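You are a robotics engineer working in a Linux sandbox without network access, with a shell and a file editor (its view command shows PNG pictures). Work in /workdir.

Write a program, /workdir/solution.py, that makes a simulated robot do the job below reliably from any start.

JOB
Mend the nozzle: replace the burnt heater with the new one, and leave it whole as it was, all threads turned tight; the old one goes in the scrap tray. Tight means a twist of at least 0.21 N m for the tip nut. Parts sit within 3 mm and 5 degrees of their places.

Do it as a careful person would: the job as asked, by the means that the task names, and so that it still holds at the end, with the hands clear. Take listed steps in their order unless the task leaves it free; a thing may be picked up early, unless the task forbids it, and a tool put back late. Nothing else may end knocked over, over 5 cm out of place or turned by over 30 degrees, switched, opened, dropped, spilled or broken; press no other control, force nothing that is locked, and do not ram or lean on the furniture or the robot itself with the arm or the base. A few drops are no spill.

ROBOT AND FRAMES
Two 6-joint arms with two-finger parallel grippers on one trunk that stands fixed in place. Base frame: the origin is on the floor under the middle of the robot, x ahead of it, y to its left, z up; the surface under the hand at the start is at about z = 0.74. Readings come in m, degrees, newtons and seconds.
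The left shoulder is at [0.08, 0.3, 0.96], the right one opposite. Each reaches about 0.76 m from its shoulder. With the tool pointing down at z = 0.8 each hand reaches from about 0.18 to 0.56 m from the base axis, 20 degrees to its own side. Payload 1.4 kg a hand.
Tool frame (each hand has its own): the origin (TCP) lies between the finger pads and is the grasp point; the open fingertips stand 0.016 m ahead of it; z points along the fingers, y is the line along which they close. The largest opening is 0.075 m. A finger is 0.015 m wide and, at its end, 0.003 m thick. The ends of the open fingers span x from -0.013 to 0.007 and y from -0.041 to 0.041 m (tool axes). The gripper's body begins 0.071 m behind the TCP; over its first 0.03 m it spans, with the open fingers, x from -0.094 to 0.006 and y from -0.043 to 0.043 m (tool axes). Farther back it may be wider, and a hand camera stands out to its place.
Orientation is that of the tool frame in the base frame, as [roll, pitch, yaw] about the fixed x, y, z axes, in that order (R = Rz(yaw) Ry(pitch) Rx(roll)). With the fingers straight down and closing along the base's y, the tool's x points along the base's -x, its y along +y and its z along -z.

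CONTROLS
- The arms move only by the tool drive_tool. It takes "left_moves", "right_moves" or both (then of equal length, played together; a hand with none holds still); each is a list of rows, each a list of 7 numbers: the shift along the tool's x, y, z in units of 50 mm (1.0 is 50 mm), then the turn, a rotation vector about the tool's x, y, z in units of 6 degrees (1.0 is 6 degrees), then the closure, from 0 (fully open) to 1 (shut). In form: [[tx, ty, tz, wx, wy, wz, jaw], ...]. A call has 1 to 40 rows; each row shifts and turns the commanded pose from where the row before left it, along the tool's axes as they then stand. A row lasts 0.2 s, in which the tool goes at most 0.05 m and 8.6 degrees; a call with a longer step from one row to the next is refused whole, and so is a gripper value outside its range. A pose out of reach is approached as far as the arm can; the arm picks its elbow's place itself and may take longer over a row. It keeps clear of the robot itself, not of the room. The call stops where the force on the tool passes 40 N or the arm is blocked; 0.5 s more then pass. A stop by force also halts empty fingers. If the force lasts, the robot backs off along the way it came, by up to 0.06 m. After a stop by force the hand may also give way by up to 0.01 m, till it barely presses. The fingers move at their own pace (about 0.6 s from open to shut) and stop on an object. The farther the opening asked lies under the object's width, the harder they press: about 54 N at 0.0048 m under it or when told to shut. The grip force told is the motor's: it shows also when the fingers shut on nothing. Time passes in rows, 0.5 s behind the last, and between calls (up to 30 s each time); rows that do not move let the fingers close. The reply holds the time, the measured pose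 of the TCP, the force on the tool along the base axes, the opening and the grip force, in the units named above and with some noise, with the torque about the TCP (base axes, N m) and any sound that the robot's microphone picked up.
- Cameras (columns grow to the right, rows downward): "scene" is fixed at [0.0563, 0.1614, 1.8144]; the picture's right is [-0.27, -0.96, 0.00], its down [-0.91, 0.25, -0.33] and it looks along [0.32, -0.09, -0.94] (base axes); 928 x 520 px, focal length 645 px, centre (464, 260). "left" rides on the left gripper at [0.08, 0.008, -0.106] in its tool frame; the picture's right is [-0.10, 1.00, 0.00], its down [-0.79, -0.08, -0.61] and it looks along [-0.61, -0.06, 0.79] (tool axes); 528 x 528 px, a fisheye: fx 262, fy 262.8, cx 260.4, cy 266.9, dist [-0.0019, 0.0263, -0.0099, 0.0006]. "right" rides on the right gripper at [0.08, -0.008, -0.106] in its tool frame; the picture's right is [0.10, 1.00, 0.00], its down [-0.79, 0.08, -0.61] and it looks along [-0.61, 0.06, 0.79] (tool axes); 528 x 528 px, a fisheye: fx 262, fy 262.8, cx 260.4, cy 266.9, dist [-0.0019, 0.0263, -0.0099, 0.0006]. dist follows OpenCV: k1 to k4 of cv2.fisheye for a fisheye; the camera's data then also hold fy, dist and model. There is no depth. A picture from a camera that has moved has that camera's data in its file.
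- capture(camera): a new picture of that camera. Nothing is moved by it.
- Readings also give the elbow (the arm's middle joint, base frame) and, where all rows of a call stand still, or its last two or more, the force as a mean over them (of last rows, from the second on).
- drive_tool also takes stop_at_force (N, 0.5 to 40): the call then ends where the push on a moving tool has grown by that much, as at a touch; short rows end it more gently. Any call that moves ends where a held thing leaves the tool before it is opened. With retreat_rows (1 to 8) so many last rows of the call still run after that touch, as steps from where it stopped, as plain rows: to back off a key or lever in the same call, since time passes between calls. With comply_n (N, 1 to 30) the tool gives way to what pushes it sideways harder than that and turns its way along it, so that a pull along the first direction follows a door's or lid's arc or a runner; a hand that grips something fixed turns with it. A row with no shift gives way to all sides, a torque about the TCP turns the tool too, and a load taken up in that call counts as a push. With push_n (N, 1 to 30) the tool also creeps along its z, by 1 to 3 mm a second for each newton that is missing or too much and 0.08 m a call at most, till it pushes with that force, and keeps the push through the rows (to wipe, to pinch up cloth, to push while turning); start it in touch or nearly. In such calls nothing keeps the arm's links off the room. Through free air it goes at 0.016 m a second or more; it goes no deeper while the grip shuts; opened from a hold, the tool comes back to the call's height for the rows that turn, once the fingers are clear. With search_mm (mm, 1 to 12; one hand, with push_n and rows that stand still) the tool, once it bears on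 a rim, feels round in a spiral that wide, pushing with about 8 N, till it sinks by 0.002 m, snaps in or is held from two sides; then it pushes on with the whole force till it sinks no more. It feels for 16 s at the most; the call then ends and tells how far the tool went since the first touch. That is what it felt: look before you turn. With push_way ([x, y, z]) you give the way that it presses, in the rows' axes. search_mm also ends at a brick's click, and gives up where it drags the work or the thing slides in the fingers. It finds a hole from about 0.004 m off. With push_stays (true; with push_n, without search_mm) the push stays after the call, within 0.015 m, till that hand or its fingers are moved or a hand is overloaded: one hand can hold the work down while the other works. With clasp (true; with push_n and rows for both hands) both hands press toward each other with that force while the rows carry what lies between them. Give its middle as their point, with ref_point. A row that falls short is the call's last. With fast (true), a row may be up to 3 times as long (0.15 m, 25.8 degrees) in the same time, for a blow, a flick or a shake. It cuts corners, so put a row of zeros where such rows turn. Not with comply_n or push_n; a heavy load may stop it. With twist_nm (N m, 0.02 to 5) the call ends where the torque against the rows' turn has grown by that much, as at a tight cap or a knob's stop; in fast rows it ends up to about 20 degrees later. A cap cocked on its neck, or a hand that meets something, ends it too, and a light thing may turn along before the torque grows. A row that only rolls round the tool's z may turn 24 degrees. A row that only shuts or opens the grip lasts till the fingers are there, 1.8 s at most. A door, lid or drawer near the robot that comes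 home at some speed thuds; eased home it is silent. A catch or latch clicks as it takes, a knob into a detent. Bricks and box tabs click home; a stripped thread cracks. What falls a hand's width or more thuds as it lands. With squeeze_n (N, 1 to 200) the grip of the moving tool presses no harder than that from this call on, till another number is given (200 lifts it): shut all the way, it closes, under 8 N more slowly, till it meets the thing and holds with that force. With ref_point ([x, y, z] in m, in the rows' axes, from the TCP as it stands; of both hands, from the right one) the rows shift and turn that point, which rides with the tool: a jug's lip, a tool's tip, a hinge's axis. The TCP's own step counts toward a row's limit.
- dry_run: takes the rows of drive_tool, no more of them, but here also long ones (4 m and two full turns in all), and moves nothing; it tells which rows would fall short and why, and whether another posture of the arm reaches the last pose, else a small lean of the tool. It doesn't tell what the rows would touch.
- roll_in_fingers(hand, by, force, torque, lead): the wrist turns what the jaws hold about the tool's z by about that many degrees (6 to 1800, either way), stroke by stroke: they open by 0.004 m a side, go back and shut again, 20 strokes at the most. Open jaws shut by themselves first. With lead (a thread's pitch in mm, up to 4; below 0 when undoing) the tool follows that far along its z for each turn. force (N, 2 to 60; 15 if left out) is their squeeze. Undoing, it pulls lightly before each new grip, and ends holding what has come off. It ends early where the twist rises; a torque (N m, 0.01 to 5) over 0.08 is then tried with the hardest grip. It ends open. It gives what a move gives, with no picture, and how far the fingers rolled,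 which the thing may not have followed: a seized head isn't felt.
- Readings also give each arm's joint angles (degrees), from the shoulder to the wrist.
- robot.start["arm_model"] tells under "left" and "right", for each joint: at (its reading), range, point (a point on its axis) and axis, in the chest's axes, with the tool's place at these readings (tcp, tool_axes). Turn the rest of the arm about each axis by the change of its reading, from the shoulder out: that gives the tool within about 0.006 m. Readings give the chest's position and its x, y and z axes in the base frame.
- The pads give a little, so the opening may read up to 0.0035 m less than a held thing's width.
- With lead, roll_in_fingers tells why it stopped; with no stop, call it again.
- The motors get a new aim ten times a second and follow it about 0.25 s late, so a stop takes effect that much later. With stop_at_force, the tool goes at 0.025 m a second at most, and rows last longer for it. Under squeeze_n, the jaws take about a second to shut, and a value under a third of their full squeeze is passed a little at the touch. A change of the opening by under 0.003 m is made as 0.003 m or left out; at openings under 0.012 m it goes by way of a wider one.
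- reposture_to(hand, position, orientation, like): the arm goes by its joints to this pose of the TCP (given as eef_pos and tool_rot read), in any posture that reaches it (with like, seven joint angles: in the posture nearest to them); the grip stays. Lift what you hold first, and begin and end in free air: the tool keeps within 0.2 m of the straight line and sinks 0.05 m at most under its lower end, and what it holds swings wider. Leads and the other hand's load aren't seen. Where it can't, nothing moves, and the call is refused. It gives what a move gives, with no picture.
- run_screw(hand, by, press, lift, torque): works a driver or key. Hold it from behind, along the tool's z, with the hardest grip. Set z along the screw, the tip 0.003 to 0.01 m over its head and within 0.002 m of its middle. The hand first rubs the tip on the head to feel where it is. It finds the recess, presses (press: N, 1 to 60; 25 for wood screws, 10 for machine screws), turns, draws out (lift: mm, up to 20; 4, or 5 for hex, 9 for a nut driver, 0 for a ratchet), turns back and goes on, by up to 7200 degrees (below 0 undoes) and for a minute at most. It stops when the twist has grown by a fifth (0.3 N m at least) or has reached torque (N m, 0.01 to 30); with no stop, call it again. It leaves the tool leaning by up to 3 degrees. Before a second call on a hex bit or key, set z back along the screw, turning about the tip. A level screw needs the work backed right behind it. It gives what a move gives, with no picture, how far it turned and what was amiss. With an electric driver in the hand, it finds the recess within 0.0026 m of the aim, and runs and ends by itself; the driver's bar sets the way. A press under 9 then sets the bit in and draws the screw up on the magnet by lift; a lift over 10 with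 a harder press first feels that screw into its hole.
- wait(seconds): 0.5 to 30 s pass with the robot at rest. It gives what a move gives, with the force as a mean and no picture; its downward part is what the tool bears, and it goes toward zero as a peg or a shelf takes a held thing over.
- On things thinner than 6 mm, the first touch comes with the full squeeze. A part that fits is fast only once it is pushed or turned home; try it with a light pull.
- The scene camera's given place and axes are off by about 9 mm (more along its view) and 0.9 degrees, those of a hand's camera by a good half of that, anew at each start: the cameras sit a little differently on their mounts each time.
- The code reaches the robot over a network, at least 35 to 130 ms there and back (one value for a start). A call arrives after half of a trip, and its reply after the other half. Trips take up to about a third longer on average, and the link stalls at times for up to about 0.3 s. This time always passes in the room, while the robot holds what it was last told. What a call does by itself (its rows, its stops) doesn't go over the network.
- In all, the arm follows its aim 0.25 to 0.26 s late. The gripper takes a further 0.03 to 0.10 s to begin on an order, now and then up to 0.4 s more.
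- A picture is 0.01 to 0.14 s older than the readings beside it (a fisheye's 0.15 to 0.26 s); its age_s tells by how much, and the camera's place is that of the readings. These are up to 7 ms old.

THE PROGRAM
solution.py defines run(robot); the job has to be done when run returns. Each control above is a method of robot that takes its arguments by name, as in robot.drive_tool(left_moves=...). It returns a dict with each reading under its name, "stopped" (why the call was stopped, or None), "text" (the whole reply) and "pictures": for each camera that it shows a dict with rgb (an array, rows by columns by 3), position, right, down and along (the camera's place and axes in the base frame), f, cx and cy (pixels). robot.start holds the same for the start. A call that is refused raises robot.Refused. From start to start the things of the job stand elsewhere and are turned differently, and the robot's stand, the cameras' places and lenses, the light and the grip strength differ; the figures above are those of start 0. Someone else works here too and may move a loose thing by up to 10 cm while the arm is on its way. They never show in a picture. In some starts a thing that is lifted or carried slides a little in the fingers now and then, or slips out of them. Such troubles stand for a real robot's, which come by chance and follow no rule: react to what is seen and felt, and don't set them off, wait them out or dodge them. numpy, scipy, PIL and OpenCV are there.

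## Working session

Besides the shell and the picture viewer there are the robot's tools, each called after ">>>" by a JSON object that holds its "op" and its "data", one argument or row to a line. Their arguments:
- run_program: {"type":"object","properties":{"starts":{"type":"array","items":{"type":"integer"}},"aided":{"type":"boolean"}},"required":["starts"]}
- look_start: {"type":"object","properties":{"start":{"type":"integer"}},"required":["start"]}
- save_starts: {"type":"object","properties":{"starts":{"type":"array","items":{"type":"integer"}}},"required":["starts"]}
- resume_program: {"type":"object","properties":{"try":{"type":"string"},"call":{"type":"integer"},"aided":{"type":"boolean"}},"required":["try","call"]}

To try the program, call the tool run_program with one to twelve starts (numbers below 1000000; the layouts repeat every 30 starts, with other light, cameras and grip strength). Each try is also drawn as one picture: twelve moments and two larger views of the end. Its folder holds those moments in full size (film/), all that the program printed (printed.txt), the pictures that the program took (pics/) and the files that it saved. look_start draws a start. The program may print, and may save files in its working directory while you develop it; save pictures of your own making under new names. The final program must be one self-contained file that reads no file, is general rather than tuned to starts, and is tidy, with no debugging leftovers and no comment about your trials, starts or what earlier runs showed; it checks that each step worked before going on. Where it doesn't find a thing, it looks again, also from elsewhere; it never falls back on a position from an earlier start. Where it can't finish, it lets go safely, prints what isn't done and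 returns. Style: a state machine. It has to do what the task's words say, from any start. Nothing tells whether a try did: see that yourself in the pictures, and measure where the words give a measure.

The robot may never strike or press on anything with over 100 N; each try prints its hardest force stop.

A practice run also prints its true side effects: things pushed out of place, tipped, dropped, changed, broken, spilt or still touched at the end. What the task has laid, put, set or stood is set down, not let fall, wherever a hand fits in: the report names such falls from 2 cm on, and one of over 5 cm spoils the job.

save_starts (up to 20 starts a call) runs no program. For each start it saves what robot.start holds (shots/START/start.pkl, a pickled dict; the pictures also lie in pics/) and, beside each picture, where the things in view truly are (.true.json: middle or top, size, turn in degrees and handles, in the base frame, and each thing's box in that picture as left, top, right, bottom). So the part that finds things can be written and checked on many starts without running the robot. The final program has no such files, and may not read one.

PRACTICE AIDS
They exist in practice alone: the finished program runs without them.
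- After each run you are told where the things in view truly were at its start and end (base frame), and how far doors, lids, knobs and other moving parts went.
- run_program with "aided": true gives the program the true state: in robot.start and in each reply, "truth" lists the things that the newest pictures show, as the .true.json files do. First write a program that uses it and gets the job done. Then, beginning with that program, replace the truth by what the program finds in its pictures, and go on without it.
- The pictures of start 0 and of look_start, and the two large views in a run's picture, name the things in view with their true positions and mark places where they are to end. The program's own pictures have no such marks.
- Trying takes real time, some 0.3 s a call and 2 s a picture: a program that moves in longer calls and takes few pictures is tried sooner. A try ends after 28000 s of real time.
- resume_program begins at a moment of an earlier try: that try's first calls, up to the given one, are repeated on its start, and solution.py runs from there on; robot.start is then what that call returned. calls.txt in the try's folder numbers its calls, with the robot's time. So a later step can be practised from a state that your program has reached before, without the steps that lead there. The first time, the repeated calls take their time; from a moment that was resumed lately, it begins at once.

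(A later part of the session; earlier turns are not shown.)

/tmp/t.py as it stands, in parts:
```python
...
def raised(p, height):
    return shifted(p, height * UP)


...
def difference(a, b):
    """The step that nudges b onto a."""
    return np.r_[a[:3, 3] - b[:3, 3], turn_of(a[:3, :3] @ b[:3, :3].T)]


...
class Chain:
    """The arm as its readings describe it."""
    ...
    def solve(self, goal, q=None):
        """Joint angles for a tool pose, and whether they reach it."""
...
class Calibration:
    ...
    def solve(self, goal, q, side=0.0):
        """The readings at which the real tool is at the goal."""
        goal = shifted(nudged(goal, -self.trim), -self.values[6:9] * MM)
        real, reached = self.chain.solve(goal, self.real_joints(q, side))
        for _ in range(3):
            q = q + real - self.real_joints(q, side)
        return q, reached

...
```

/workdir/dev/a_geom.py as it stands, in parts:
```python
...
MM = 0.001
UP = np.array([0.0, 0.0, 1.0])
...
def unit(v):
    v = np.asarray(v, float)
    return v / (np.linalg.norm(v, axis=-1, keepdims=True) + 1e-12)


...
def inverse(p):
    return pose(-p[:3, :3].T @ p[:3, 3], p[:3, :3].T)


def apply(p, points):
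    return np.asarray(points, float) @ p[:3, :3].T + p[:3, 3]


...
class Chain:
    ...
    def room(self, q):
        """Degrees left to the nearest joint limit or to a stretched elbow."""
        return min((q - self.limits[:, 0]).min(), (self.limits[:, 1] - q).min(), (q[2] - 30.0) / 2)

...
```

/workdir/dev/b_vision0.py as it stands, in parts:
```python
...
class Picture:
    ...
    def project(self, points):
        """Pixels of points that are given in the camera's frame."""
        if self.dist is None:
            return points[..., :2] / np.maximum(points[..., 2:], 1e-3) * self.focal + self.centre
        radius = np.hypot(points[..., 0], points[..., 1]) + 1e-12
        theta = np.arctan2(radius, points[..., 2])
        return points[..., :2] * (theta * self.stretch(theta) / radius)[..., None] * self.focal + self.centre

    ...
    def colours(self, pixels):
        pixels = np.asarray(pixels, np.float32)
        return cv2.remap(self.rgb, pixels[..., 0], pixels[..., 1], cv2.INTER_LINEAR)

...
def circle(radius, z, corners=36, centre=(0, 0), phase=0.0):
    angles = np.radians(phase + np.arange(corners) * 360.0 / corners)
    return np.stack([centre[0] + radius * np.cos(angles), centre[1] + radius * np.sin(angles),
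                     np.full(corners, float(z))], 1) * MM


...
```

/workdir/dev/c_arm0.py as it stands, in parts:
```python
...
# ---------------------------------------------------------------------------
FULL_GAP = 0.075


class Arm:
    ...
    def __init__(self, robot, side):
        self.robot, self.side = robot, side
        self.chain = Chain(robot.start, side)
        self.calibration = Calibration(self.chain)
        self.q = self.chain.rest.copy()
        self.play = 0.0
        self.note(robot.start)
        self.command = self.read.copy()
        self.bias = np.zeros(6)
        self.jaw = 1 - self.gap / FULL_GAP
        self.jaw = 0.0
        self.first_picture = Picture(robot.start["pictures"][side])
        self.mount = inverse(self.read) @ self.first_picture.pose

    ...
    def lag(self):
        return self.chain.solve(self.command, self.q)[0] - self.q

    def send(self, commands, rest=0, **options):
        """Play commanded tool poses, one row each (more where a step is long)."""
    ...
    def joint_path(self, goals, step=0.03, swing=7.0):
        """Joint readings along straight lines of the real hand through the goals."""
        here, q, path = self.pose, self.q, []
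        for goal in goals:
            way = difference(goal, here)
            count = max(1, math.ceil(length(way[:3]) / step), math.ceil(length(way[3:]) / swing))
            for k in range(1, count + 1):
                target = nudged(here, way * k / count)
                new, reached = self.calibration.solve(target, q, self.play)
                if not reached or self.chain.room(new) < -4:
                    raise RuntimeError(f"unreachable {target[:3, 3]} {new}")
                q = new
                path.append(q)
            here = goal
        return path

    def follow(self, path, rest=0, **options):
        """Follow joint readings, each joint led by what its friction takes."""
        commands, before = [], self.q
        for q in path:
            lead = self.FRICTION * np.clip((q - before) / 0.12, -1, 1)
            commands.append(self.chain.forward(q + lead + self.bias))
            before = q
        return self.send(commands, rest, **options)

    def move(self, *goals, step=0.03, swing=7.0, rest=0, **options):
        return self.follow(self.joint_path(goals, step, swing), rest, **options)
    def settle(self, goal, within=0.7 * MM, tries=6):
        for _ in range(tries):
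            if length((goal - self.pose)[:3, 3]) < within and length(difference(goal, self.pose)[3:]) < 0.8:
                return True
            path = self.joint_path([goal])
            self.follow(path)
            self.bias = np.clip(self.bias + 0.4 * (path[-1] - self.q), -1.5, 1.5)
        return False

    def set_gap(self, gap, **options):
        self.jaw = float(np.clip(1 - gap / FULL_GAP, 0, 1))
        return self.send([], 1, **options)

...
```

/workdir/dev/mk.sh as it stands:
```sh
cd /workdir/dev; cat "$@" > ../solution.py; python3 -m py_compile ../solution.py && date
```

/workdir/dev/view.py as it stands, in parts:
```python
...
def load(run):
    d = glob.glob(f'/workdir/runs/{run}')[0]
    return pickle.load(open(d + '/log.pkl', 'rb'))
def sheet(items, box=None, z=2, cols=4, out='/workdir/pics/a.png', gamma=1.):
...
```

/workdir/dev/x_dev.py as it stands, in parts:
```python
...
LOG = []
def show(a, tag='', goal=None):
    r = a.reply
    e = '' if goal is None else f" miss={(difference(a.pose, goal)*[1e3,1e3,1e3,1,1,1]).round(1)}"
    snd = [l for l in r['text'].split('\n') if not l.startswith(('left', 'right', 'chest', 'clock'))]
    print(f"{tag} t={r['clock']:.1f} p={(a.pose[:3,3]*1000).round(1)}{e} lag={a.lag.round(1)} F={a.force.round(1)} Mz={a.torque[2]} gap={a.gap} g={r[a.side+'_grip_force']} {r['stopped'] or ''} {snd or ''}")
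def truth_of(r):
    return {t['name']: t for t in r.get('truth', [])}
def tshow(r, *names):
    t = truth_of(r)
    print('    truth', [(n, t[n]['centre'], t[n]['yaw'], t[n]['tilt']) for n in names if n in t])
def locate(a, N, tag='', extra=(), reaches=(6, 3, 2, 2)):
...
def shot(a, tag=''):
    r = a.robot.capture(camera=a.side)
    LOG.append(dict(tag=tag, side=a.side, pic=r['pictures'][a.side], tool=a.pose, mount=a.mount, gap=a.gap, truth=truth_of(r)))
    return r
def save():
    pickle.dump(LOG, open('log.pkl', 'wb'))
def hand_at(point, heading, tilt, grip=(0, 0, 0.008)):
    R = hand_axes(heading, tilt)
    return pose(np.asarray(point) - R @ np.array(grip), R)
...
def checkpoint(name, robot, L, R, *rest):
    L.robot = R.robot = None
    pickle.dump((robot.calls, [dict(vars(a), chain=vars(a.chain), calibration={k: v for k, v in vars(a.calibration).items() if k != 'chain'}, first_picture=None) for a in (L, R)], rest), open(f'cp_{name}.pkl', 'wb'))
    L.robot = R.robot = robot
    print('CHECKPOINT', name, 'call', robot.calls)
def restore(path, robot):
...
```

```bash
cd /workdir; cut -c1-200 runs/010_start0/printed.txt | head -70; cd dev; python3 view.py 010_start0
```

```text
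mount [ 0.0776  0.0053 -0.1051] 0.9709302325581395
mount [ 0.0752 -0.0046 -0.1101] 0.9244186046511628
  locate first step=[ 4.  -6.  11.2 -1.7 -4.3 -2.5] hits=217 share=0.90
  locate first step=[ 5.   4.8 15.5  0.6 -3.  -0.1] hits=137 share=0.85
  locate above step=[ 0.3  1.2  0.6  0.1 -0.2 -0.1] hits=261 share=0.87
pull t=14.9 p=[478.8 101.  925.6] lag=[-0.1 -0.2  0.5 -0.2  0.1 -0.2] F=[-2.   1.5 -0.9] Mz=0.0 gap=0.0208 g=32.6  ['heard: pop']
  locate over step=[ 6.4 -2.7 -5.5 -1.2  2.1 -1.2] hits=104 share=0.78
down t=19.9 p=[377.4 261.  754.7] miss=[-0.6  0.8 -2.   0.2  0.4  0. ] lag=[-0.1 -1.1  0.7 -0.8  0.4  0.4] F=[ 0.9 -1.1 -0.4] Mz=-0.02 gap=0.0208 g=32.0  
  locate left step=[ 4.7  0.4 -9.5 -1.1 -2.1 -1.2] hits=101 share=0.89
  locate above nut step=[-3.2  0.6  7.4  2.4  0.1  2.3] hits=244 share=0.90
  locate above nut step=[ 1.3  1.7 -1.1  0.   0.2  0.2] hits=282 share=0.90
  locate above nut step=[-1.3 -0.2  0.5 -0.5 -0.8  0.1] hits=263 share=0.99
  locate at nut step=[-1.7  0.7  0.2 -0.2  0.1 -0.1] hits=310 share=0.99
pull t=172.6 p=[477.4 100.9 882.3] miss=[-0.5  1.8  0.1  0.5  1.1  0.1] lag=[ 0.1 -0.2 -1.   0.9  0.   0. ] F=[-8.1  4.  -4.6] Mz=0.03 gap=0.0284 g=53.5  
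  locate pulled step=[ 1.5 -0.4 -0.   0.8 -0.2 -0. ] hits=300 share=0.97
    truth [('tip nut', [0.48, 0.1, 0.871], 30.0, 0)]
pull t=186.6 p=[478.   98.9 882.9] miss=[-0.8 -0.1  0.2  0.3  0.9 -0. ] lag=[ 0.1  0.  -1.3  1.3  0.1 -0. ] F=[-5.6  1.4 -3.9] Mz=0.02 gap=0.0283 g=54.2  
  locate pulled step=[-0.2  0.  -0.2  0.1 -0.1 -0. ] hits=289 share=0.95
    truth [('tip nut', [0.48, 0.1, 0.872], 151.0, 0)]
pull t=200.1 p=[478.3  99.6 883.9] miss=[-0.4 -0.3  0.4  0.3  0.9  0.1] lag=[ 0.1 -0.2 -1.   1.1  0.1 -0.1] F=[-1.9 -0.1 -2.9] Mz=-0.02 gap=0.0283 g=54.3  
  locate pulled step=[-0.1  0.2 -0.3  0.  -0.  -0.1] hits=290 share=0.96
    truth [('tip nut', [0.48, 0.1, 0.872], -89.0, 0)]
pull t=213.1 p=[477.9  99.7 883.3] miss=[-1.5  0.1  0.4  0.3  1.2 -0.1] lag=[ 0.1 -0.2 -0.9  0.8  0.2  0.1] F=[-7.3  3.7 -3.6] Mz=0.03 gap=0.0284 g=54.2  
  locate pulled step=[ 0.5 -0.6  0.2 -0.1  0.1  0. ] hits=283 share=0.94
    truth [('tip nut', [0.48, 0.1, 0.873], 30.0, 0)]
pull t=226.1 p=[478.3  98.7 883.7] miss=[-0.5 -0.2  0.6  0.3  0.9 -0. ] lag=[ 0.1 -0.2 -1.   1.1  0.1 -0. ] F=[-6.5  2.4 -4. ] Mz=-0.03 gap=0.0283 g=54.7  
  locate pulled step=[-0.5 -0.4 -0.1  0.1 -0.  -0.1] hits=277 share=0.92
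    truth [('tip nut', [0.48, 0.1, 0.873], 151.0, 0)]
pull t=239.9 p=[477.8  98.2 882.1] miss=[-0.4 -0.2  0.8  0.4  1.1 -0. ] lag=[ 0.1 -0.7  0.   0.3  0.1  0. ] F=[-5.7  2.9 -2.9] Mz=0.01 gap=0.0286 g=54.1  
  locate pulled step=[ 0.1  0.1  0.2 -0.2  0.1 -0.1] hits=296 share=0.98
    truth [('tip nut', [0.48, 0.1, 0.874], -89.0, 0)]
pull t=252.9 p=[478.   98.5 891.9] miss=[-0.4 -0.1  8.7 -0.   0.1 -0. ] lag=[ 0.1  0.8 -1.   0.9  0.1 -0. ] F=[-2.3  1.1 -0.9] Mz=-0.03 gap=0.0284 g=54.5  
  locate pulled step=[ 0.1 -0.2  0.6  0.   0.2 -0.1] hits=268 share=0.90
    truth [('tip nut', [0.48, 0.1, 0.884], 31.0, 3)]
strokes 19
CHECKPOINT off call 119
  locate nut off step=[-0.1 -0.7 -0.3  0.2 -0.   0.1] hits=273 share=0.96
  locate over step=[-10.2  -1.5   4.4  -0.2  -0.3   0.9] hits=154 share=0.79
down t=260.9 p=[414.7 299.7 753.4] miss=[-13.2  -0.3  -4.8  -0.2   3.2  -0.1] lag=[-0.2  0.3 -0.7 -2.8  0.1 -0.4] F=[-5.9 -1.9  8.9] Mz=0.05 gap=0.0284 g=54.0  
  locate left step=[-0.9  1.7  0.5 -0.6  0.8 -0.9] hits=160 share=0.79
CHECKPOINT nut call 129
  locate above insulating ring step=[ 6.8  0.3 -3.1  0.5 -0.5 -0.1] hits=271 share=0.89
  locate at insulating ring step=[-0.4  1.1 -0.6  0.1  0.5  0.1] hits=319 share=0.86
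grip insulating ring t=275.4 p=[477.1 102.6 860.6] miss=[-0.4  1.4 -4.   0.1  0.5 -0.2] lag=[ 0.1 -1.  -2.5  2.4  0.5 -0. ] F=[ 0.3  0.1 -0.1] Mz=-0.03 gap=0.0362 g=16.0  
lifted t=278.7 p=[476.7 102.2 909.3] lag=[ 0.3 -1.  -2.4  2.1  0.6  0.4] F=[-2.1  1.5 -0.8] Mz=0.02 gap=0.0362 g=16.2  
  locate lifted step=[ 0.2 -1.2  0.3 -0.1 -0.3 -0.1] hits=285 share=0.89
    truth [('insulating ring', [0.481, 0.099, 0.902], -89.0, 0), ('shield tube', [0.48, 0.1, 0.823], -90.0, 0), ('burnt heater', [0.48, 0.1, 0.818], -90.0, 0)]
  locate lifted step=[ 0.3 -0.4  0.1  0.  -0.1  0. ] hits=270 share=0.89
  locate over step=[-6.1  1.5  4.   1.2 -0.4  1.2] hits=200 share=0.90
down t=285.9 p=[478.5 259.4 757.1] miss=[ 1.2 -0.8  0.6 -0.2  0.6 -0. ] lag=[-0.2  0.3 -0.8 -0.7 -0.2 -0.3] F=[-4.7 -0.3  8.4] Mz=0.07 gap=0.0362 g=16.0  
  locate left step=[-0.8 -4.  -0.8  0.1  0.1 -0.5] hits=215 share=0.85
  locate above shield tube step=[ 5.2  2.6 -2.3 -1.3  0.5 -0.6] hits=262 share=0.89
  locate at shield tube step=[-0.8  1.2 -0.8  0.1  0.4  0.1] hits=375 share=0.96
grip shield tube t=299.7 p=[476.9 102.5 844.3] miss=[-0.7  1.4 -3.2  0.2  0.5 -0.2] lag=[ 0.1 -1.5 -1.2  2.2  1.   0. ] F=[ 0.8 -0.7 -0.3] Mz=-0.01 gap=0.0366 g=16.2  
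lifted t=303.2 p=[474.9 103.4 897.9] lag=[ 0.2 -1.7 -3.3  2.7  0.6  0.3] F=[-0.3 -0.2 -1.5] Mz=0.01 gap=0.0366 g=16.2  
  locate lifted step=[ 0.4 -0.2 -0.1 -0.1 -0.2 -0.1] hits=290 share=0.88
    truth [('insulating ring', [0.482, 0.255, 0.745], -70.0, 0), ('shield tube', [0.48, 0.101, 0.876], -90.0, 1), ('burnt heater', [0.48, 0.1, 0.818], -90.0, 0)]
  locate lifted step=[ 0.2 -0.4  0.   0.  -0.1  0. ] hits=274 share=0.89
  locate over step=[-4.2 -5.   3.2  0.4 -0.7  1.1] hits=127 share=0.95
down t=310.3 p=[381.  351.4 788.7] miss=[ 3.7  1.8 -0.8 -0.1  0.2  0.2] lag=[ 0.  -0.6 -0.6  0.2 -0.2 -0.2] F=[-3.9 -0.4  5.5] Mz=0.04 gap=0.0356 g=18.0  
  locate left step=[-0.9 -0.3  0.2  0.  -0.  -0.1] hits=134 share=0.93
  locate above burnt heater step=[ 3.5  3.5 -2.1 -0.4  0.4 -1. ] hits=255 share=0.89
  locate at burnt heater step=[-0.8  0.6 -0.1  0.1  0.4 -0.1] hits=376 share=0.95
grip burnt heater t=322.8 p=[476.  102.2 840. ] miss=[-1.5  1.  -4.6  0.3  0.3  0.2] lag=[ 0.3  0.1 -1.8  1.9  0.6  0.2] F=[-0.3  0.3  0.4] Mz=-0.01 gap=0.0296 g=16.3  
lifted t=326.5 p=[474.2 102.3 897.5] lag=[ 0.3 -1.3 -4.2  3.6  0.3  0. ] F=[-0.2  0.6 -2.7] Mz=-0.02 gap=0.0296 g=16.3  
  locate lifted step=[ 0.5  0.2 -0.8  0.1 -0.2  0.1] hits=296 share=0.89
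    truth [('insulating ring', [0.482, 0.255, 0.745], -70.0, 0), ('shield tube', [0.421, 0.361, 0.765], -60.0, 0), ('burnt heater', [0.48, 0.1, 0.874], -91.0, 0)]
  locate lifted step=[ 0.5 -0.1  0.6 -0.1 -0.1 -0. ] hits=274 share=0.89
  locate over step=[-6.  -1.1  4.5  0.9 -0.6  1.3] hits=112 share=0.93
down t=334.1 p=[482.4 351.8 798.8] miss=[ 5.1  2.2  4.3  0.2 -0.4 -0. ] lag=[ 0.2  0.1 -0.5 -0.  -0.3  0. ] F=[-2.1  0.1  4.3] Mz=0.04 gap=0.0288 g=20.6  
[(0, 'l', 'first'), (1, 'r', 'first'), (2, 'l', 'above'), (3, 'l', 'over'), (4, 'l', 'left'), (5, 'l', 'above nut'), (6, 'l', 'above nut'), (7, 'l', 'above nut'), (8, 'l', 'at nut'), (9, 'l', 'pulled'), (10, 'l', 'pulled'), (11, 'l', 'pulled'), (12, 'l', 'pulled'), (13, 'l', 'pulled'), (14, 'l', 'pulled'), (15, 'l', 'pulled'), (16, 'l', 'nut off'), (17, 'r', 'nut off'), (18, 'l', 'over'), (19, 'l', 'left'), (20, 'l', 'above insulating ring'), (21, 'r', 'before insulating ring'), (22, 'l', 'at insulating ring'), (23, 'l', 'gripped'), (24, 'l', 'lifted'), (25, 'r', 'lifted'), (26, 'l', 'lifted'), (27, 'r', 'lifted'), (28, 'l', 'over'), (29, 'l', 'left'), (30, 'l', 'above shield tube'), (31, 'r', 'before shield tube'), (32, 'l', 'at shield tube'), (33, 'l', 'gripped'), (34, 'l', 'lifted'), (35, 'r', 'lifted'), (36, 'l', 'lifted'), (37, 'r', 'lifted'), (38, 'l', 'over'), (39, 'l', 'left'), (40, 'l', 'above burnt heater'), (41, 'r', 'before burnt heater'), (42, 'l', 'at burnt heater'), (43, 'l', 'gripped'), (44, 'l', 'lifted'), (45, 'r', 'lifted'), (46, 'l', 'lifted'), (47, 'r', 'lifted'), (48, 'l', 'over'), (49, 'l', 'left'), (50, 'l', 'bare'), (51, 'l', 'bare')]
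```

```bash
cd /workdir; head -c 2500 runs/010_start0/calls.txt; ls runs/010_start0; cd dev; python3 view.py 010_start0 "[17,21,31,41,47,37]" "(150,60,330,240)" 2.3 3
```

```text
1 2.7 s drive_tool
2 2.8 s capture
3 6.5 s drive_tool
4 6.7 s capture
5 8.0 s drive_tool
6 8.2 s capture
7 9.7 s drive_tool
8 10.5 s drive_tool
9 12.9 s drive_tool
10 14.9 s drive_tool
11 18.2 s drive_tool
12 18.4 s capture
13 19.9 s drive_tool
14 20.9 s drive_tool
15 22.0 s drive_tool
16 22.1 s capture
17 24.0 s drive_tool
18 26.5 s drive_tool
19 26.7 s capture
20 29.0 s drive_tool
21 29.1 s capture
22 31.7 s drive_tool
23 31.8 s capture
24 33.8 s drive_tool
25 33.9 s capture
26 35.5 s drive_tool
27 39.8 s drive_tool
28 40.8 s drive_tool
29 45.1 s drive_tool
30 46.3 s drive_tool
31 50.6 s drive_tool
32 51.6 s drive_tool
33 55.9 s drive_tool
34 57.5 s drive_tool
35 61.8 s drive_tool
36 62.8 s drive_tool
37 67.1 s drive_tool
38 68.1 s drive_tool
39 72.4 s drive_tool
40 73.5 s drive_tool
41 77.8 s drive_tool
42 79.4 s drive_tool
43 83.6 s drive_tool
44 84.7 s drive_tool
45 89.0 s drive_tool
46 90.6 s drive_tool
47 94.9 s drive_tool
48 95.9 s drive_tool
49 100.2 s drive_tool
50 101.8 s drive_tool
51 106.0 s drive_tool
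52 107.1 s drive_tool
53 111.4 s drive_tool
54 112.5 s drive_tool
55 116.8 s drive_tool
56 117.8 s drive_tool
57 122.1 s drive_tool
58 123.2 s drive_tool
59 127.5 s drive_tool
60 128.7 s drive_tool
61 133.1 s drive_tool
62 134.2 s drive_tool
63 138.5 s drive_tool
64 139.6 s drive_tool
65 143.8 s drive_tool
66 144.9 s drive_tool
67 149.4 s drive_tool
68 150.4 s drive_tool
69 154.7 s drive_tool
70 155.7 s drive_tool
71 160.0 s drive_tool
72 161.1 s drive_tool
73 165.4 s drive_tool
74 167.0 s drive_tool
75 171.2 s drive_tool
76 172.6 s drive_tool
77 172.8 s capture
78 173.7 s drive_tool
79 175.1 s drive_tool
80 179.5 s drive_tool
81 181.1 s drive_tool
82 185.4 s drive_tool
83 186.6 s drive_tool
84 186.8 s capture
85 187.7 s drive_tool
86 189.2 s drive_tool
87 193.4 s drive_tool
88 194.6 s drive_tool
89 198.8 s drive_tool
90 200.1 s drive_tool
91 200.3 s capture
92 201.2 s drive_tool
93 202.2 s drive_tool
94 206.5 s drive_tool
95 207.6 s drive_tool
96 211.8 s drive_tool
97 213.1 s drive_tool
98 213.2 s capture
99 214.2 s drive_tool
100 215.2 s drive_tool
101 219.5 s drive_tool
102 220.6 s drive_tool
103 224.8 s drive_tool
104 226.1 s drive_tool
105 226.2 s capture
106 227.2 s drive_tool
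107 228.7 s drive_tool
108 233.1 s drive_tool
109 234.3 s drive_tool
110 238.6 s drive_tool
111 239.9 s drive_tool
112 240.0 s capture
113 240.9 s drive_tool
114 242.0 s drive_tool
115 246.2 s drive_tool
116 247.3 s drive_tool
117 251.7 s drive_tool
118 252.9 s drivecalls.txt
cp_bare.pkl
cp_nut.pkl
cp_off.pkl
film
film.png
log.pkl
pics
printed.txt
solution.py
```

View /workdir/pics/a.png

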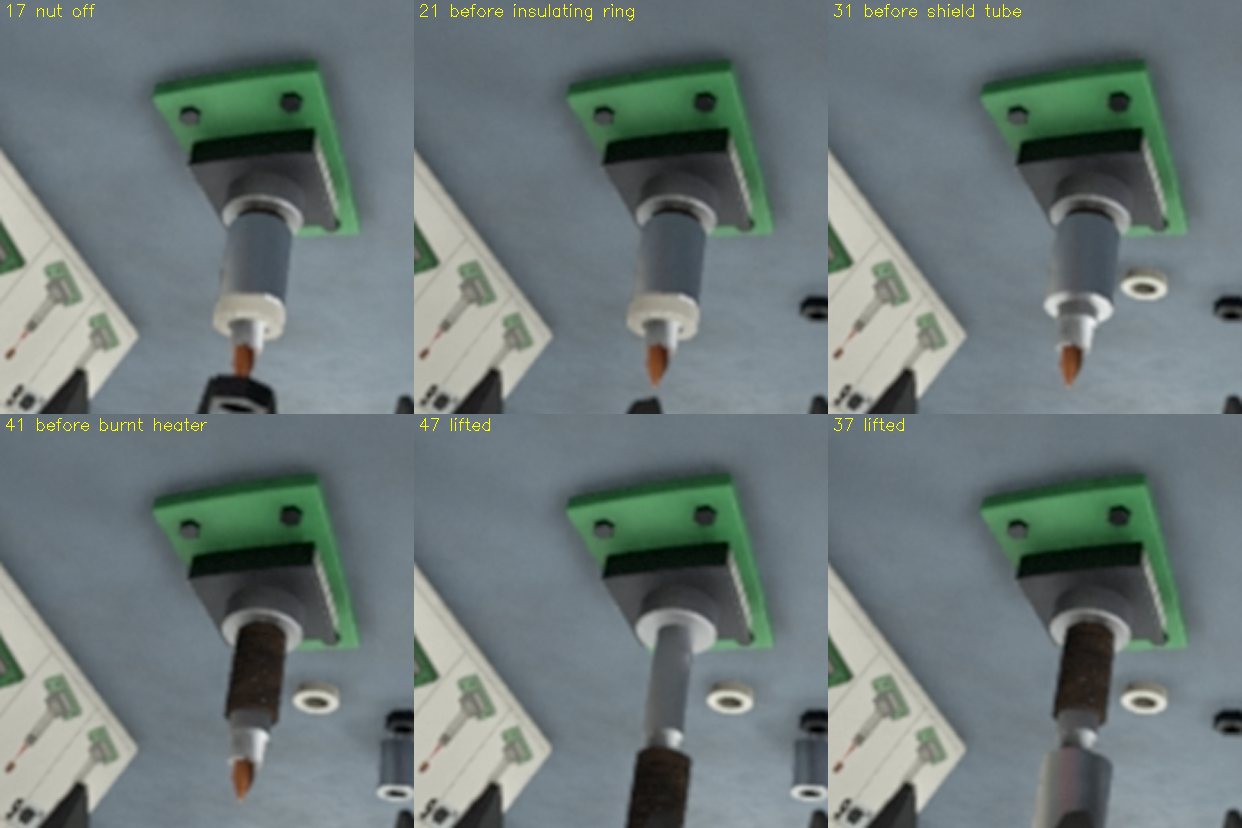

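```bash
cd /workdir/dev; python3 view.py 010_start0 "[16,20,26,30,36,40,46,50,51,19,29,39]" "(170,110,370,310)" 1.6 4
```

```text
(no output)
```

View /workdir/pics/a.png

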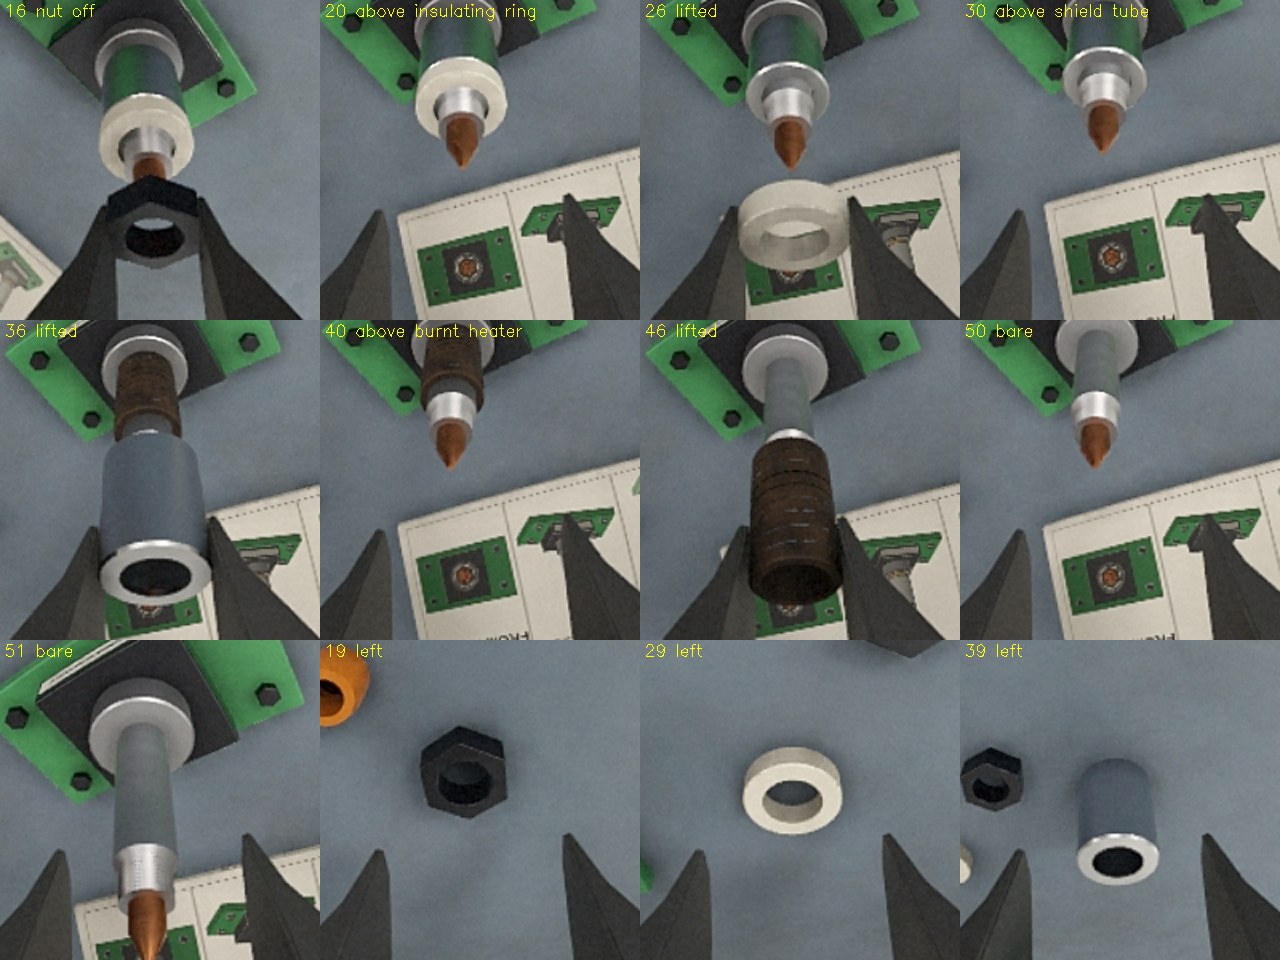

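```bash
cd /workdir/dev; cat > lib.py <<'EOF'
import sys, pickle, glob
exec(open('/workdir/dev/a_geom.py').read()); exec(open('/workdir/dev/b_vision0.py').read())
np.set_printoptions(precision=4, suppress=True, linewidth=200)
def load(run): return pickle.load(open(glob.glob(f'/workdir/runs/{run}')[0] + '/log.pkl', 'rb'))
def cam_of(e): return e['tool'] @ e['mount']
def overlay(e, curves, box, z=4, cam=None, gamma=.75):
    pic = Picture(e['pic']); cam = cam_of(e) if cam is None else cam
    im = (255 * (pic.rgb[box[1]:box[3], box[0]:box[2]] / 255) ** gamma).astype(np.uint8)
    im = cv2.resize(im, None, fx=z, fy=z, interpolation=cv2.INTER_CUBIC)
    for pts in curves:
        px = (pic.project(apply(inverse(cam), pts)) - box[:2] + .5) * z - .5
        for p in px: cv2.circle(im, (int(round(p[0])), int(round(p[1]))), 1, (255, 0, 255), -1)
    return im
def tile(ims, cols, out='/workdir/pics/a.png'):
    h = max(i.shape[0] for i in ims); w = max(i.shape[1] for i in ims)
    W = np.zeros((h * ((len(ims) + cols - 1) // cols), w * min(cols, len(ims)), 3), np.uint8)
    for k, im in enumerate(ims): W[k // cols * h:k // cols * h + im.shape[0], k % cols * w:k % cols * w + im.shape[1]] = im
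    cv2.imwrite(out, W[..., ::-1])
def side_rect(e, n, z0, z1, half=25, s=8):
    pic = Picture(e['pic']); cam = cam_of(e)
    v = unit((n - cam[:3, 3]) * [1, 1, 0]); a = np.cross(v, UP)
    xs = np.arange(-half, half, 1 / s); zs = np.arange(z1, z0, -1 / s)
    P = n + (xs[None, :, None] * a + zs[:, None, None] * UP) * MM
    im = pic.colours(pic.project(apply(inverse(cam), P.reshape(-1, 3))).reshape(len(zs), len(xs), 2))
    im = (255 * (im / 255) ** .75).astype(np.uint8)
    for z in range(z0, z1, 10):
        y = int((z1 - z) * s); cv2.line(im, (0, y), (30, y), (255, 255, 0), 1); cv2.putText(im, str(z), (0, y - 2), 0, .45, (255, 255, 0), 1)
    for x in range(-20, 21, 5):
        for y in range(0, im.shape[0], 20): im[y:y + 3, int((x + half) * s)] = (255, 0, 255)
    return im
EOF
cat > t1.py <<'EOF'
from lib import *
log = load('010_start0'); n = np.array([.48, .1, .74])
tile([side_rect(log[i], n, 60, 170) for i in (21, 41, 50)], 3)
EOF
python3 t1.py
```

```text
(no output)
```

View /workdir/pics/a.png

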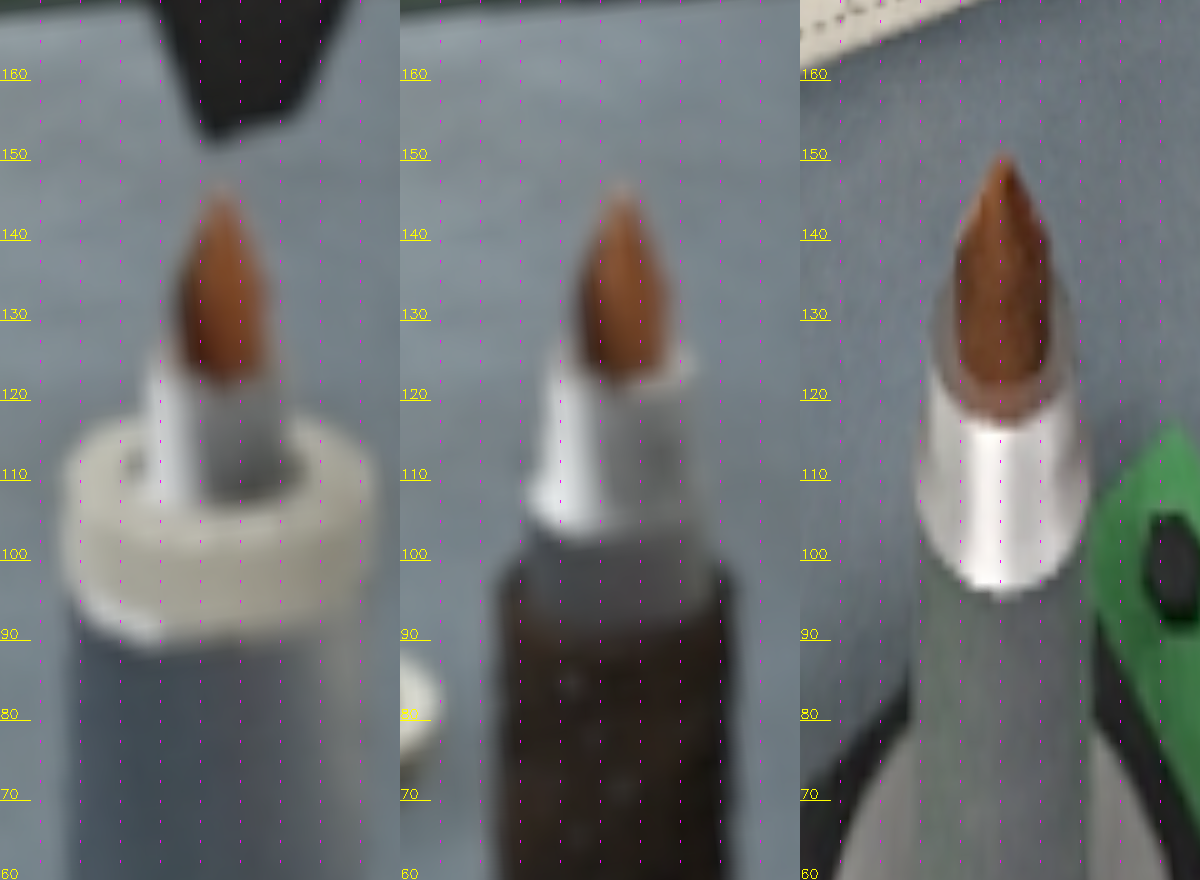

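```bash
cd /workdir/dev; cat >> lib.py <<'EOF'
def top_rect(e, c, half=24, s=8, cam=None):
    pic = Picture(e['pic']); cam = cam_of(e) if cam is None else cam
    xs = np.arange(-half, half, 1 / s)
    P = np.asarray(c) + (xs[None, :, None] * np.array([1., 0, 0]) - xs[:, None, None] * np.array([0, 1., 0])) * MM
    im = pic.colours(pic.project(apply(inverse(cam), P.reshape(-1, 3))).reshape(len(xs), len(xs), 2))
    im = (255 * (im / 255) ** .6).astype(np.uint8)
    for x in range(-20, 21, 5):
        for y in range(-20, 21, 5): cv2.circle(im, (int((x + half) * s), int((y + half) * s)), 1, (255, 0, 255), -1)
    return im
EOF
cat > t1.py <<'EOF'
from lib import *
log = load('010_start0'); n = np.array([.48, .1, .74])
ims=[]
for i, name, hgt in ((4,'tip cap',17),(19,'tip nut',13),(29,'insulating ring',10),(39,'shield tube',50),(49,'burnt heater',55)):
    t = log[i]['truth'][name]; print(name, t)
    ims.append(top_rect(log[i], [*t['centre'][:2], .74+hgt*MM]))
tile(ims, 3)
EOF
python3 t1.py
```

```text
tip cap {'name': 'tip cap', 'centre': [0.371, 0.263, 0.748], 'size': [0.022, 0.022, 0.017], 'yaw': -68.0, 'tilt': 0, 'foot_top_z': [0.74, 0.757]}
tip nut {'name': 'tip nut', 'centre': [0.412, 0.3, 0.746], 'size': [0.029, 0.034, 0.013], 'yaw': -30.0, 'tilt': 0, 'foot_top_z': [0.74, 0.753]}
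insulating ring {'name': 'insulating ring', 'centre': [0.482, 0.255, 0.745], 'size': [0.037, 0.037, 0.01], 'yaw': -70.0, 'tilt': 0, 'foot_top_z': [0.74, 0.75]}
shield tube {'name': 'shield tube', 'centre': [0.421, 0.361, 0.765], 'size': [0.037, 0.037, 0.05], 'yaw': -60.0, 'tilt': 0, 'foot_top_z': [0.74, 0.79]}
burnt heater {'name': 'burnt heater', 'centre': [0.503, 0.354, 0.768], 'size': [0.03, 0.03, 0.055], 'yaw': -72.0, 'tilt': 0, 'foot_top_z': [0.74, 0.795]}
```

View /workdir/pics/a.png

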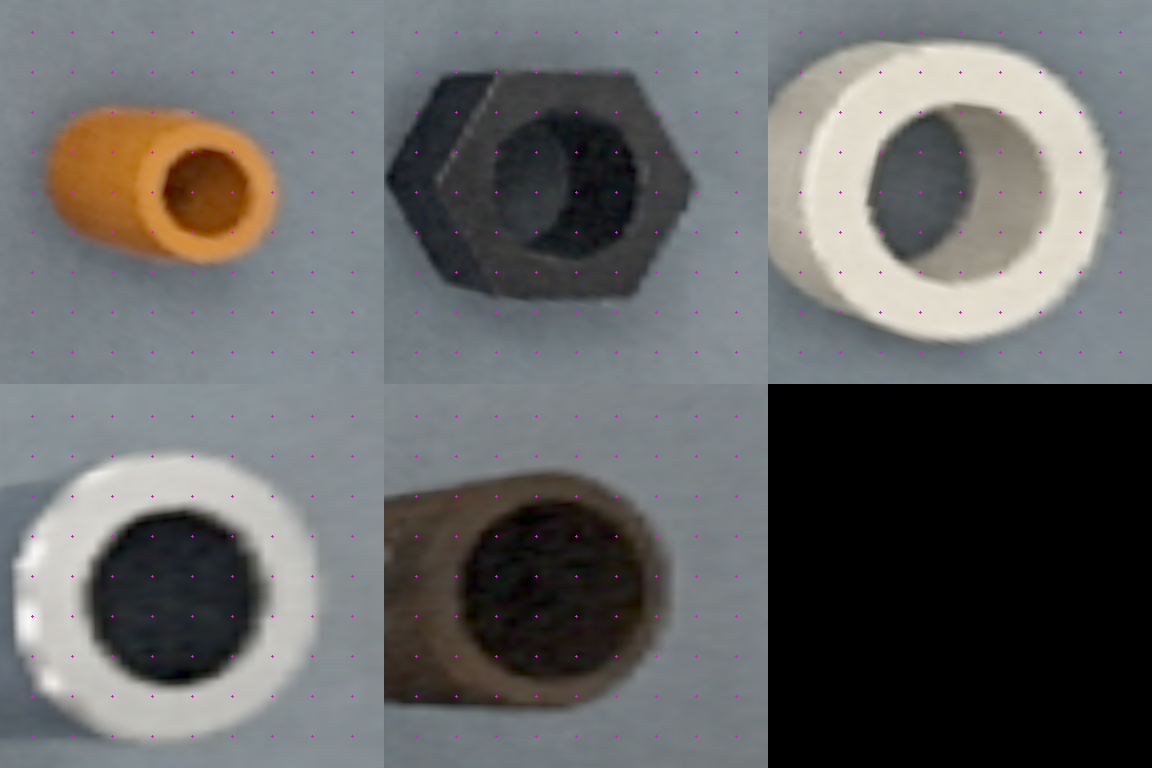

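```bash
cd /workdir/dev; cat > t1.py <<'EOF'
from lib import *
for nm in ('off','nut','bare'):
    calls, arms, rest = pickle.load(open(f'/workdir/runs/010_start0/cp_{nm}.pkl','rb'))
    d = arms[0]
    ch = Chain.__new__(Chain); vars(ch).update(d['chain'])
    print(nm, 'bias', d['bias'], 'q', d['q'], 'lag', ch.solve(d['command'], d['q'])[0]-d['q'], difference(d['command'], d['read']))
    print('  10mm up', ch.solve(raised(d['read'], .01), d['q'])[0]-d['q'])
    print(d['calibration']['values'], d['calibration']['trim'])
print(d['reply']['text'])
EOF
python3 t1.py
```

```text
off bias [-0.0393  0.0391 -0.085   0.0922 -0.0047 -0.0558] q [ 24.8745  52.0452  48.1434  82.6677 104.0968  86.9735] lag [ 0.088   0.8469 -0.9595  0.8546  0.0882 -0.0477] [-0.001  -0.     -0.0024  0.3951  0.6474 -0.1392]
  10mm up [-0.      0.3384 -2.8992  2.5607 -0.0001 -0.    ]
[  1.5587  -1.3367  -0.7137   0.1264  -0.3302  -1.2547  -2.3352  10.823  -17.6033   0.0139  -0.2291   0.4459   1.1829] [-0.001   0.0005  0.0004  0.6016 -0.369   0.2874]
nut bias [-0.0393  0.0391 -0.085   0.0922 -0.0047 -0.0558] q [-0.2129 21.4932 91.0238 55.6914 90.509   1.9405] lag [ 0.3454 -1.7482 -2.0719  2.3856  0.7553  0.7943] [ 0.0006 -0.0007  0.0198  0.5664 -1.4463  0.5937]
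  10mm up [-0.     -0.2975 -1.8802  2.1777 -0.0001 -0.    ]
[  0.8934  -1.274   -0.1168  -1.0788  -0.2983  -1.7349  -5.767    5.8856 -11.9397   0.0139  -0.126    0.4564   1.0543] [-0.0064  0.0001  0.0032 -0.1659  0.3384  0.2334]
bare bias [ 0.1184 -0.5625 -1.4768  1.5     0.3784  0.1722] q [25.0061 38.2504 65.0404 59.9124 90.4692  2.203 ] lag [ 0.5464 -0.4006 -2.9716  2.9271  0.6872  0.3805] [-0.0013 -0.0024  0.0162  0.3012 -0.6403  0.0185]
  10mm up [-0.      0.0811 -2.4063  2.3251  0.      0.    ]
[ -0.7129  -2.0824  -0.7426  -1.3407  -0.2774  -3.0254  -9.9544  -7.0121 -11.9415   0.0439   0.1165   0.5732   1.0699] [-0.0001  0.0004  0.     -0.1121  0.3304 -0.2472]
clock: 343.3
left_eef_pos: [0.4795, 0.104, 0.9266]
left_tool_rot: [-179.8, 16.8, 157.3]
left_wrist_force: [-2.3, 1.5, -1.2]
left_torque: [-0.02, -0.05, -0.02]
left_finger_gap: 0.0598
left_grip_force: 0.0
left_joint angles: [25.0, 38.3, 0.0, 65.0, 60.0, 90.5, 2.2]
left_elbow: [0.2261, 0.2218, 1.167]
right_eef_pos: [0.4237, -0.0558, 0.957]
right_tool_rot: [-178.5, 42.1, -109.4]
right_wrist_force: [-0.1, -0.9, -0.1]
right_torque: [0.0, 0.0, -0.03]
right_finger_gap: 0.075
right_grip_force: 0.0
right_joint angles: [27.2, 14.4, 0.0, 99.6, 31.9, 63.8, -34.7]
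right_elbow: [0.136, -0.2609, 1.2159]
left joints allow a turn about the tool's z of: [120.0, -120.0]
chest position: [-0.0001, 0.0, 0.96]
chest axes: [[1.0, 0.0, 0.0], [0.0, 1.0, 0.0], [0.0, 0.0, 1.0]]
```

```bash
cd /workdir/dev; python3 view.py 010_start0 "[36,38,39,46,48,49]" "(130,60,410,340)" 1.5 3; python3 -c "
from lib import *
log=load('010_start0')
for i in (36,38,39,46,48,49):
    e=log[i]; print(i, e['tool'][:3,3], {k:(v['centre'],v['tilt']) for k,v in e['truth'].items() if k in ('shield tube','burnt heater')})
"
```

```text
36 [0.4737 0.1037 0.9172] {'shield tube': ([0.478, 0.102, 0.896], 1), 'burnt heater': ([0.48, 0.1, 0.818], 0)}
38 [0.3725 0.3468 0.7975] {'shield tube': ([0.385, 0.353, 0.779], 33), 'burnt heater': ([0.48, 0.1, 0.818], 0)}
39 [0.3791 0.3521 0.8274] {'shield tube': ([0.421, 0.361, 0.765], 0), 'burnt heater': ([0.48, 0.1, 0.818], 0)}
46 [0.4731 0.1034 0.9178] {'shield tube': ([0.421, 0.361, 0.765], 0), 'burnt heater': ([0.478, 0.101, 0.896], 1)}
48 [0.4693 0.3499 0.8043] {'shield tube': ([0.421, 0.361, 0.765], 0), 'burnt heater': ([0.483, 0.353, 0.775], 16)}
49 [0.4779 0.3504 0.8272] {'shield tube': ([0.421, 0.361, 0.765], 0), 'burnt heater': ([0.503, 0.354, 0.768], 0)}
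```

View /workdir/pics/a.png

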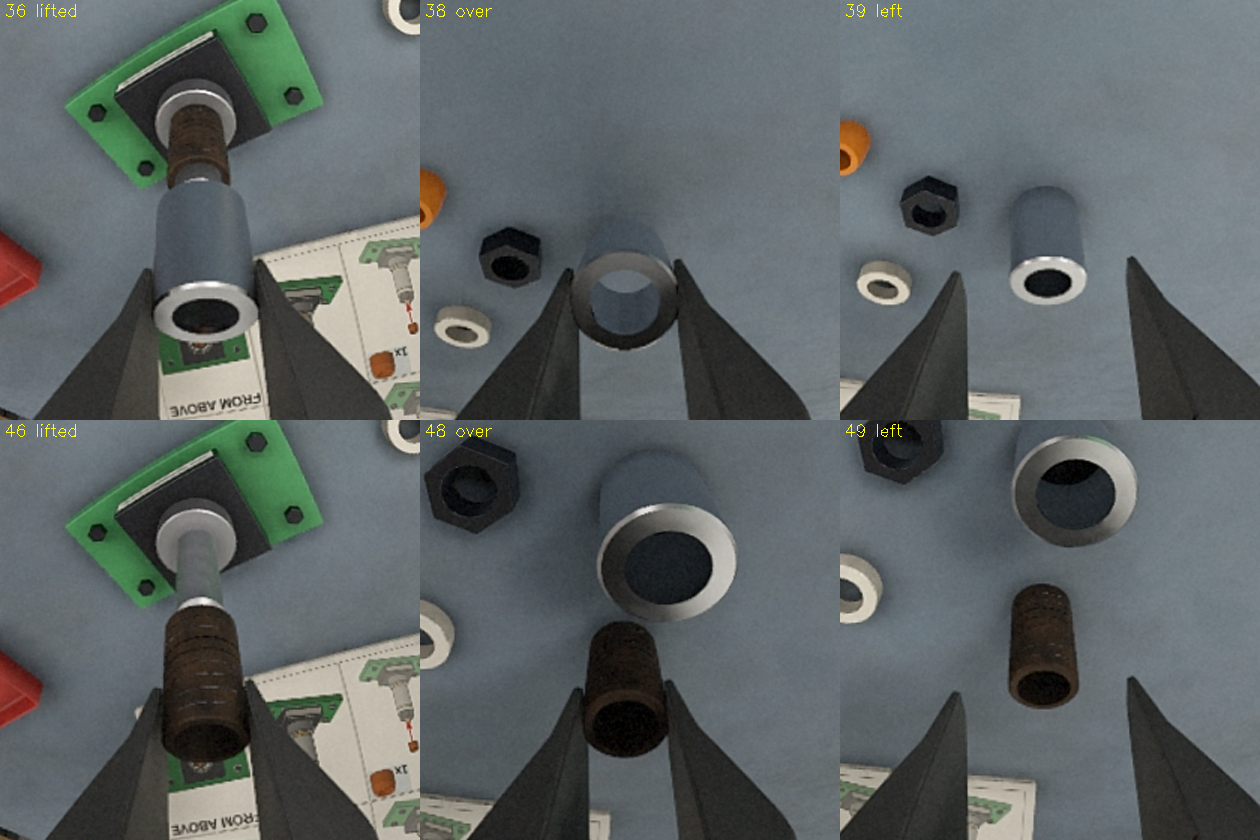

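```bash
cd /workdir
cd dev; python3 - <<'EOF'
s=open('c_arm0.py').read()
s=s.replace("self.chain.room(new) < -4","self.chain.room(new) < 1")
s=s.replace("        self.jaw = 1 - self.gap / FULL_GAP\n","")
s=s.replace('''        return self.send(commands, rest, **options)

    def move''','''        reply = self.send(commands, rest, **options)
        TRACE.append(dict(side=self.side, path=np.array(path), start=start, q=self.q, command=self.chain.solve(self.command, self.q)[0], gap=self.gap, force=self.force, stopped=reply["stopped"]))
        return reply

    def move''')
s=s.replace("commands, before = [], self.q\n","commands, before = [], self.q\n        start = self.q\n")
s=s.replace("FULL_GAP = 0.075\n","FULL_GAP = 0.075\nTRACE = []\n")
s=s.replace("            self.bias = np.clip(self.bias + 0.4 * (path[-1] - self.q), -1.5, 1.5)\n","")
open('c_arm0.py','w').write(s)
s=open('x_dev.py').read()
s=s.replace("    pickle.dump(LOG, open('log.pkl', 'wb'))","    pickle.dump(LOG, open('log.pkl', 'wb')); pickle.dump(TRACE, open('trace.pkl', 'wb'))")
s=s.replace("Mz={a.torque[2]}","M={a.torque}")
open('x_dev.py','w').write(s)
EOF
cat > e7.py <<'EOF'
def body(robot):
    L, R, N, n, h, z = restore('010_start0/cp_off.pkl', robot); L.bias[:] = 0
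    at = lambda hd, z, t=15: hand_at(n + [0, 0, z], hd, t)
    z = 0.1375
    L.move(at(60, z + 0.003)); show(L, 'over', at(60, z))
    L.move(at(60, z - 0.003), step=0.002); show(L, 'down', at(60, z)); tshow(locate(L, N), 'tip nut')
    for k in range(22):
        tight = False
        if k < 17:
            L.move(at(-60, z - 0.002))
        else:
            for hd in range(50, -61, -10):
                L.move(at(hd, z - 0.001))
                if L.lag[5] < -1.5: tight = True; break
        show(L, f'turn{k}', at(-60, z)); r = shot(L); tshow(r, 'tip nut')
        if tight: break
        z = truth_of(r)['tip nut']['centre'][2] - 0.74 + 0.0035
        L.set_gap(0.05)
        L.move(at(60, z)); L.set_gap(0, squeeze_n=50)
    checkpoint('snug', robot, L, R, N, n, h, z, hd)
    for k in range(14):
        hd -= 1.5
        L.move(at(hd, z - 0.001), rest=3); show(L, f'hd {hd}', at(hd, z)); tshow(shot(L), 'tip nut')
EOF
sh mk.sh a_geom.py b_vision0.py c_arm0.py x_dev.py e7.py
```

```text
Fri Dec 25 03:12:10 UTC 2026
```

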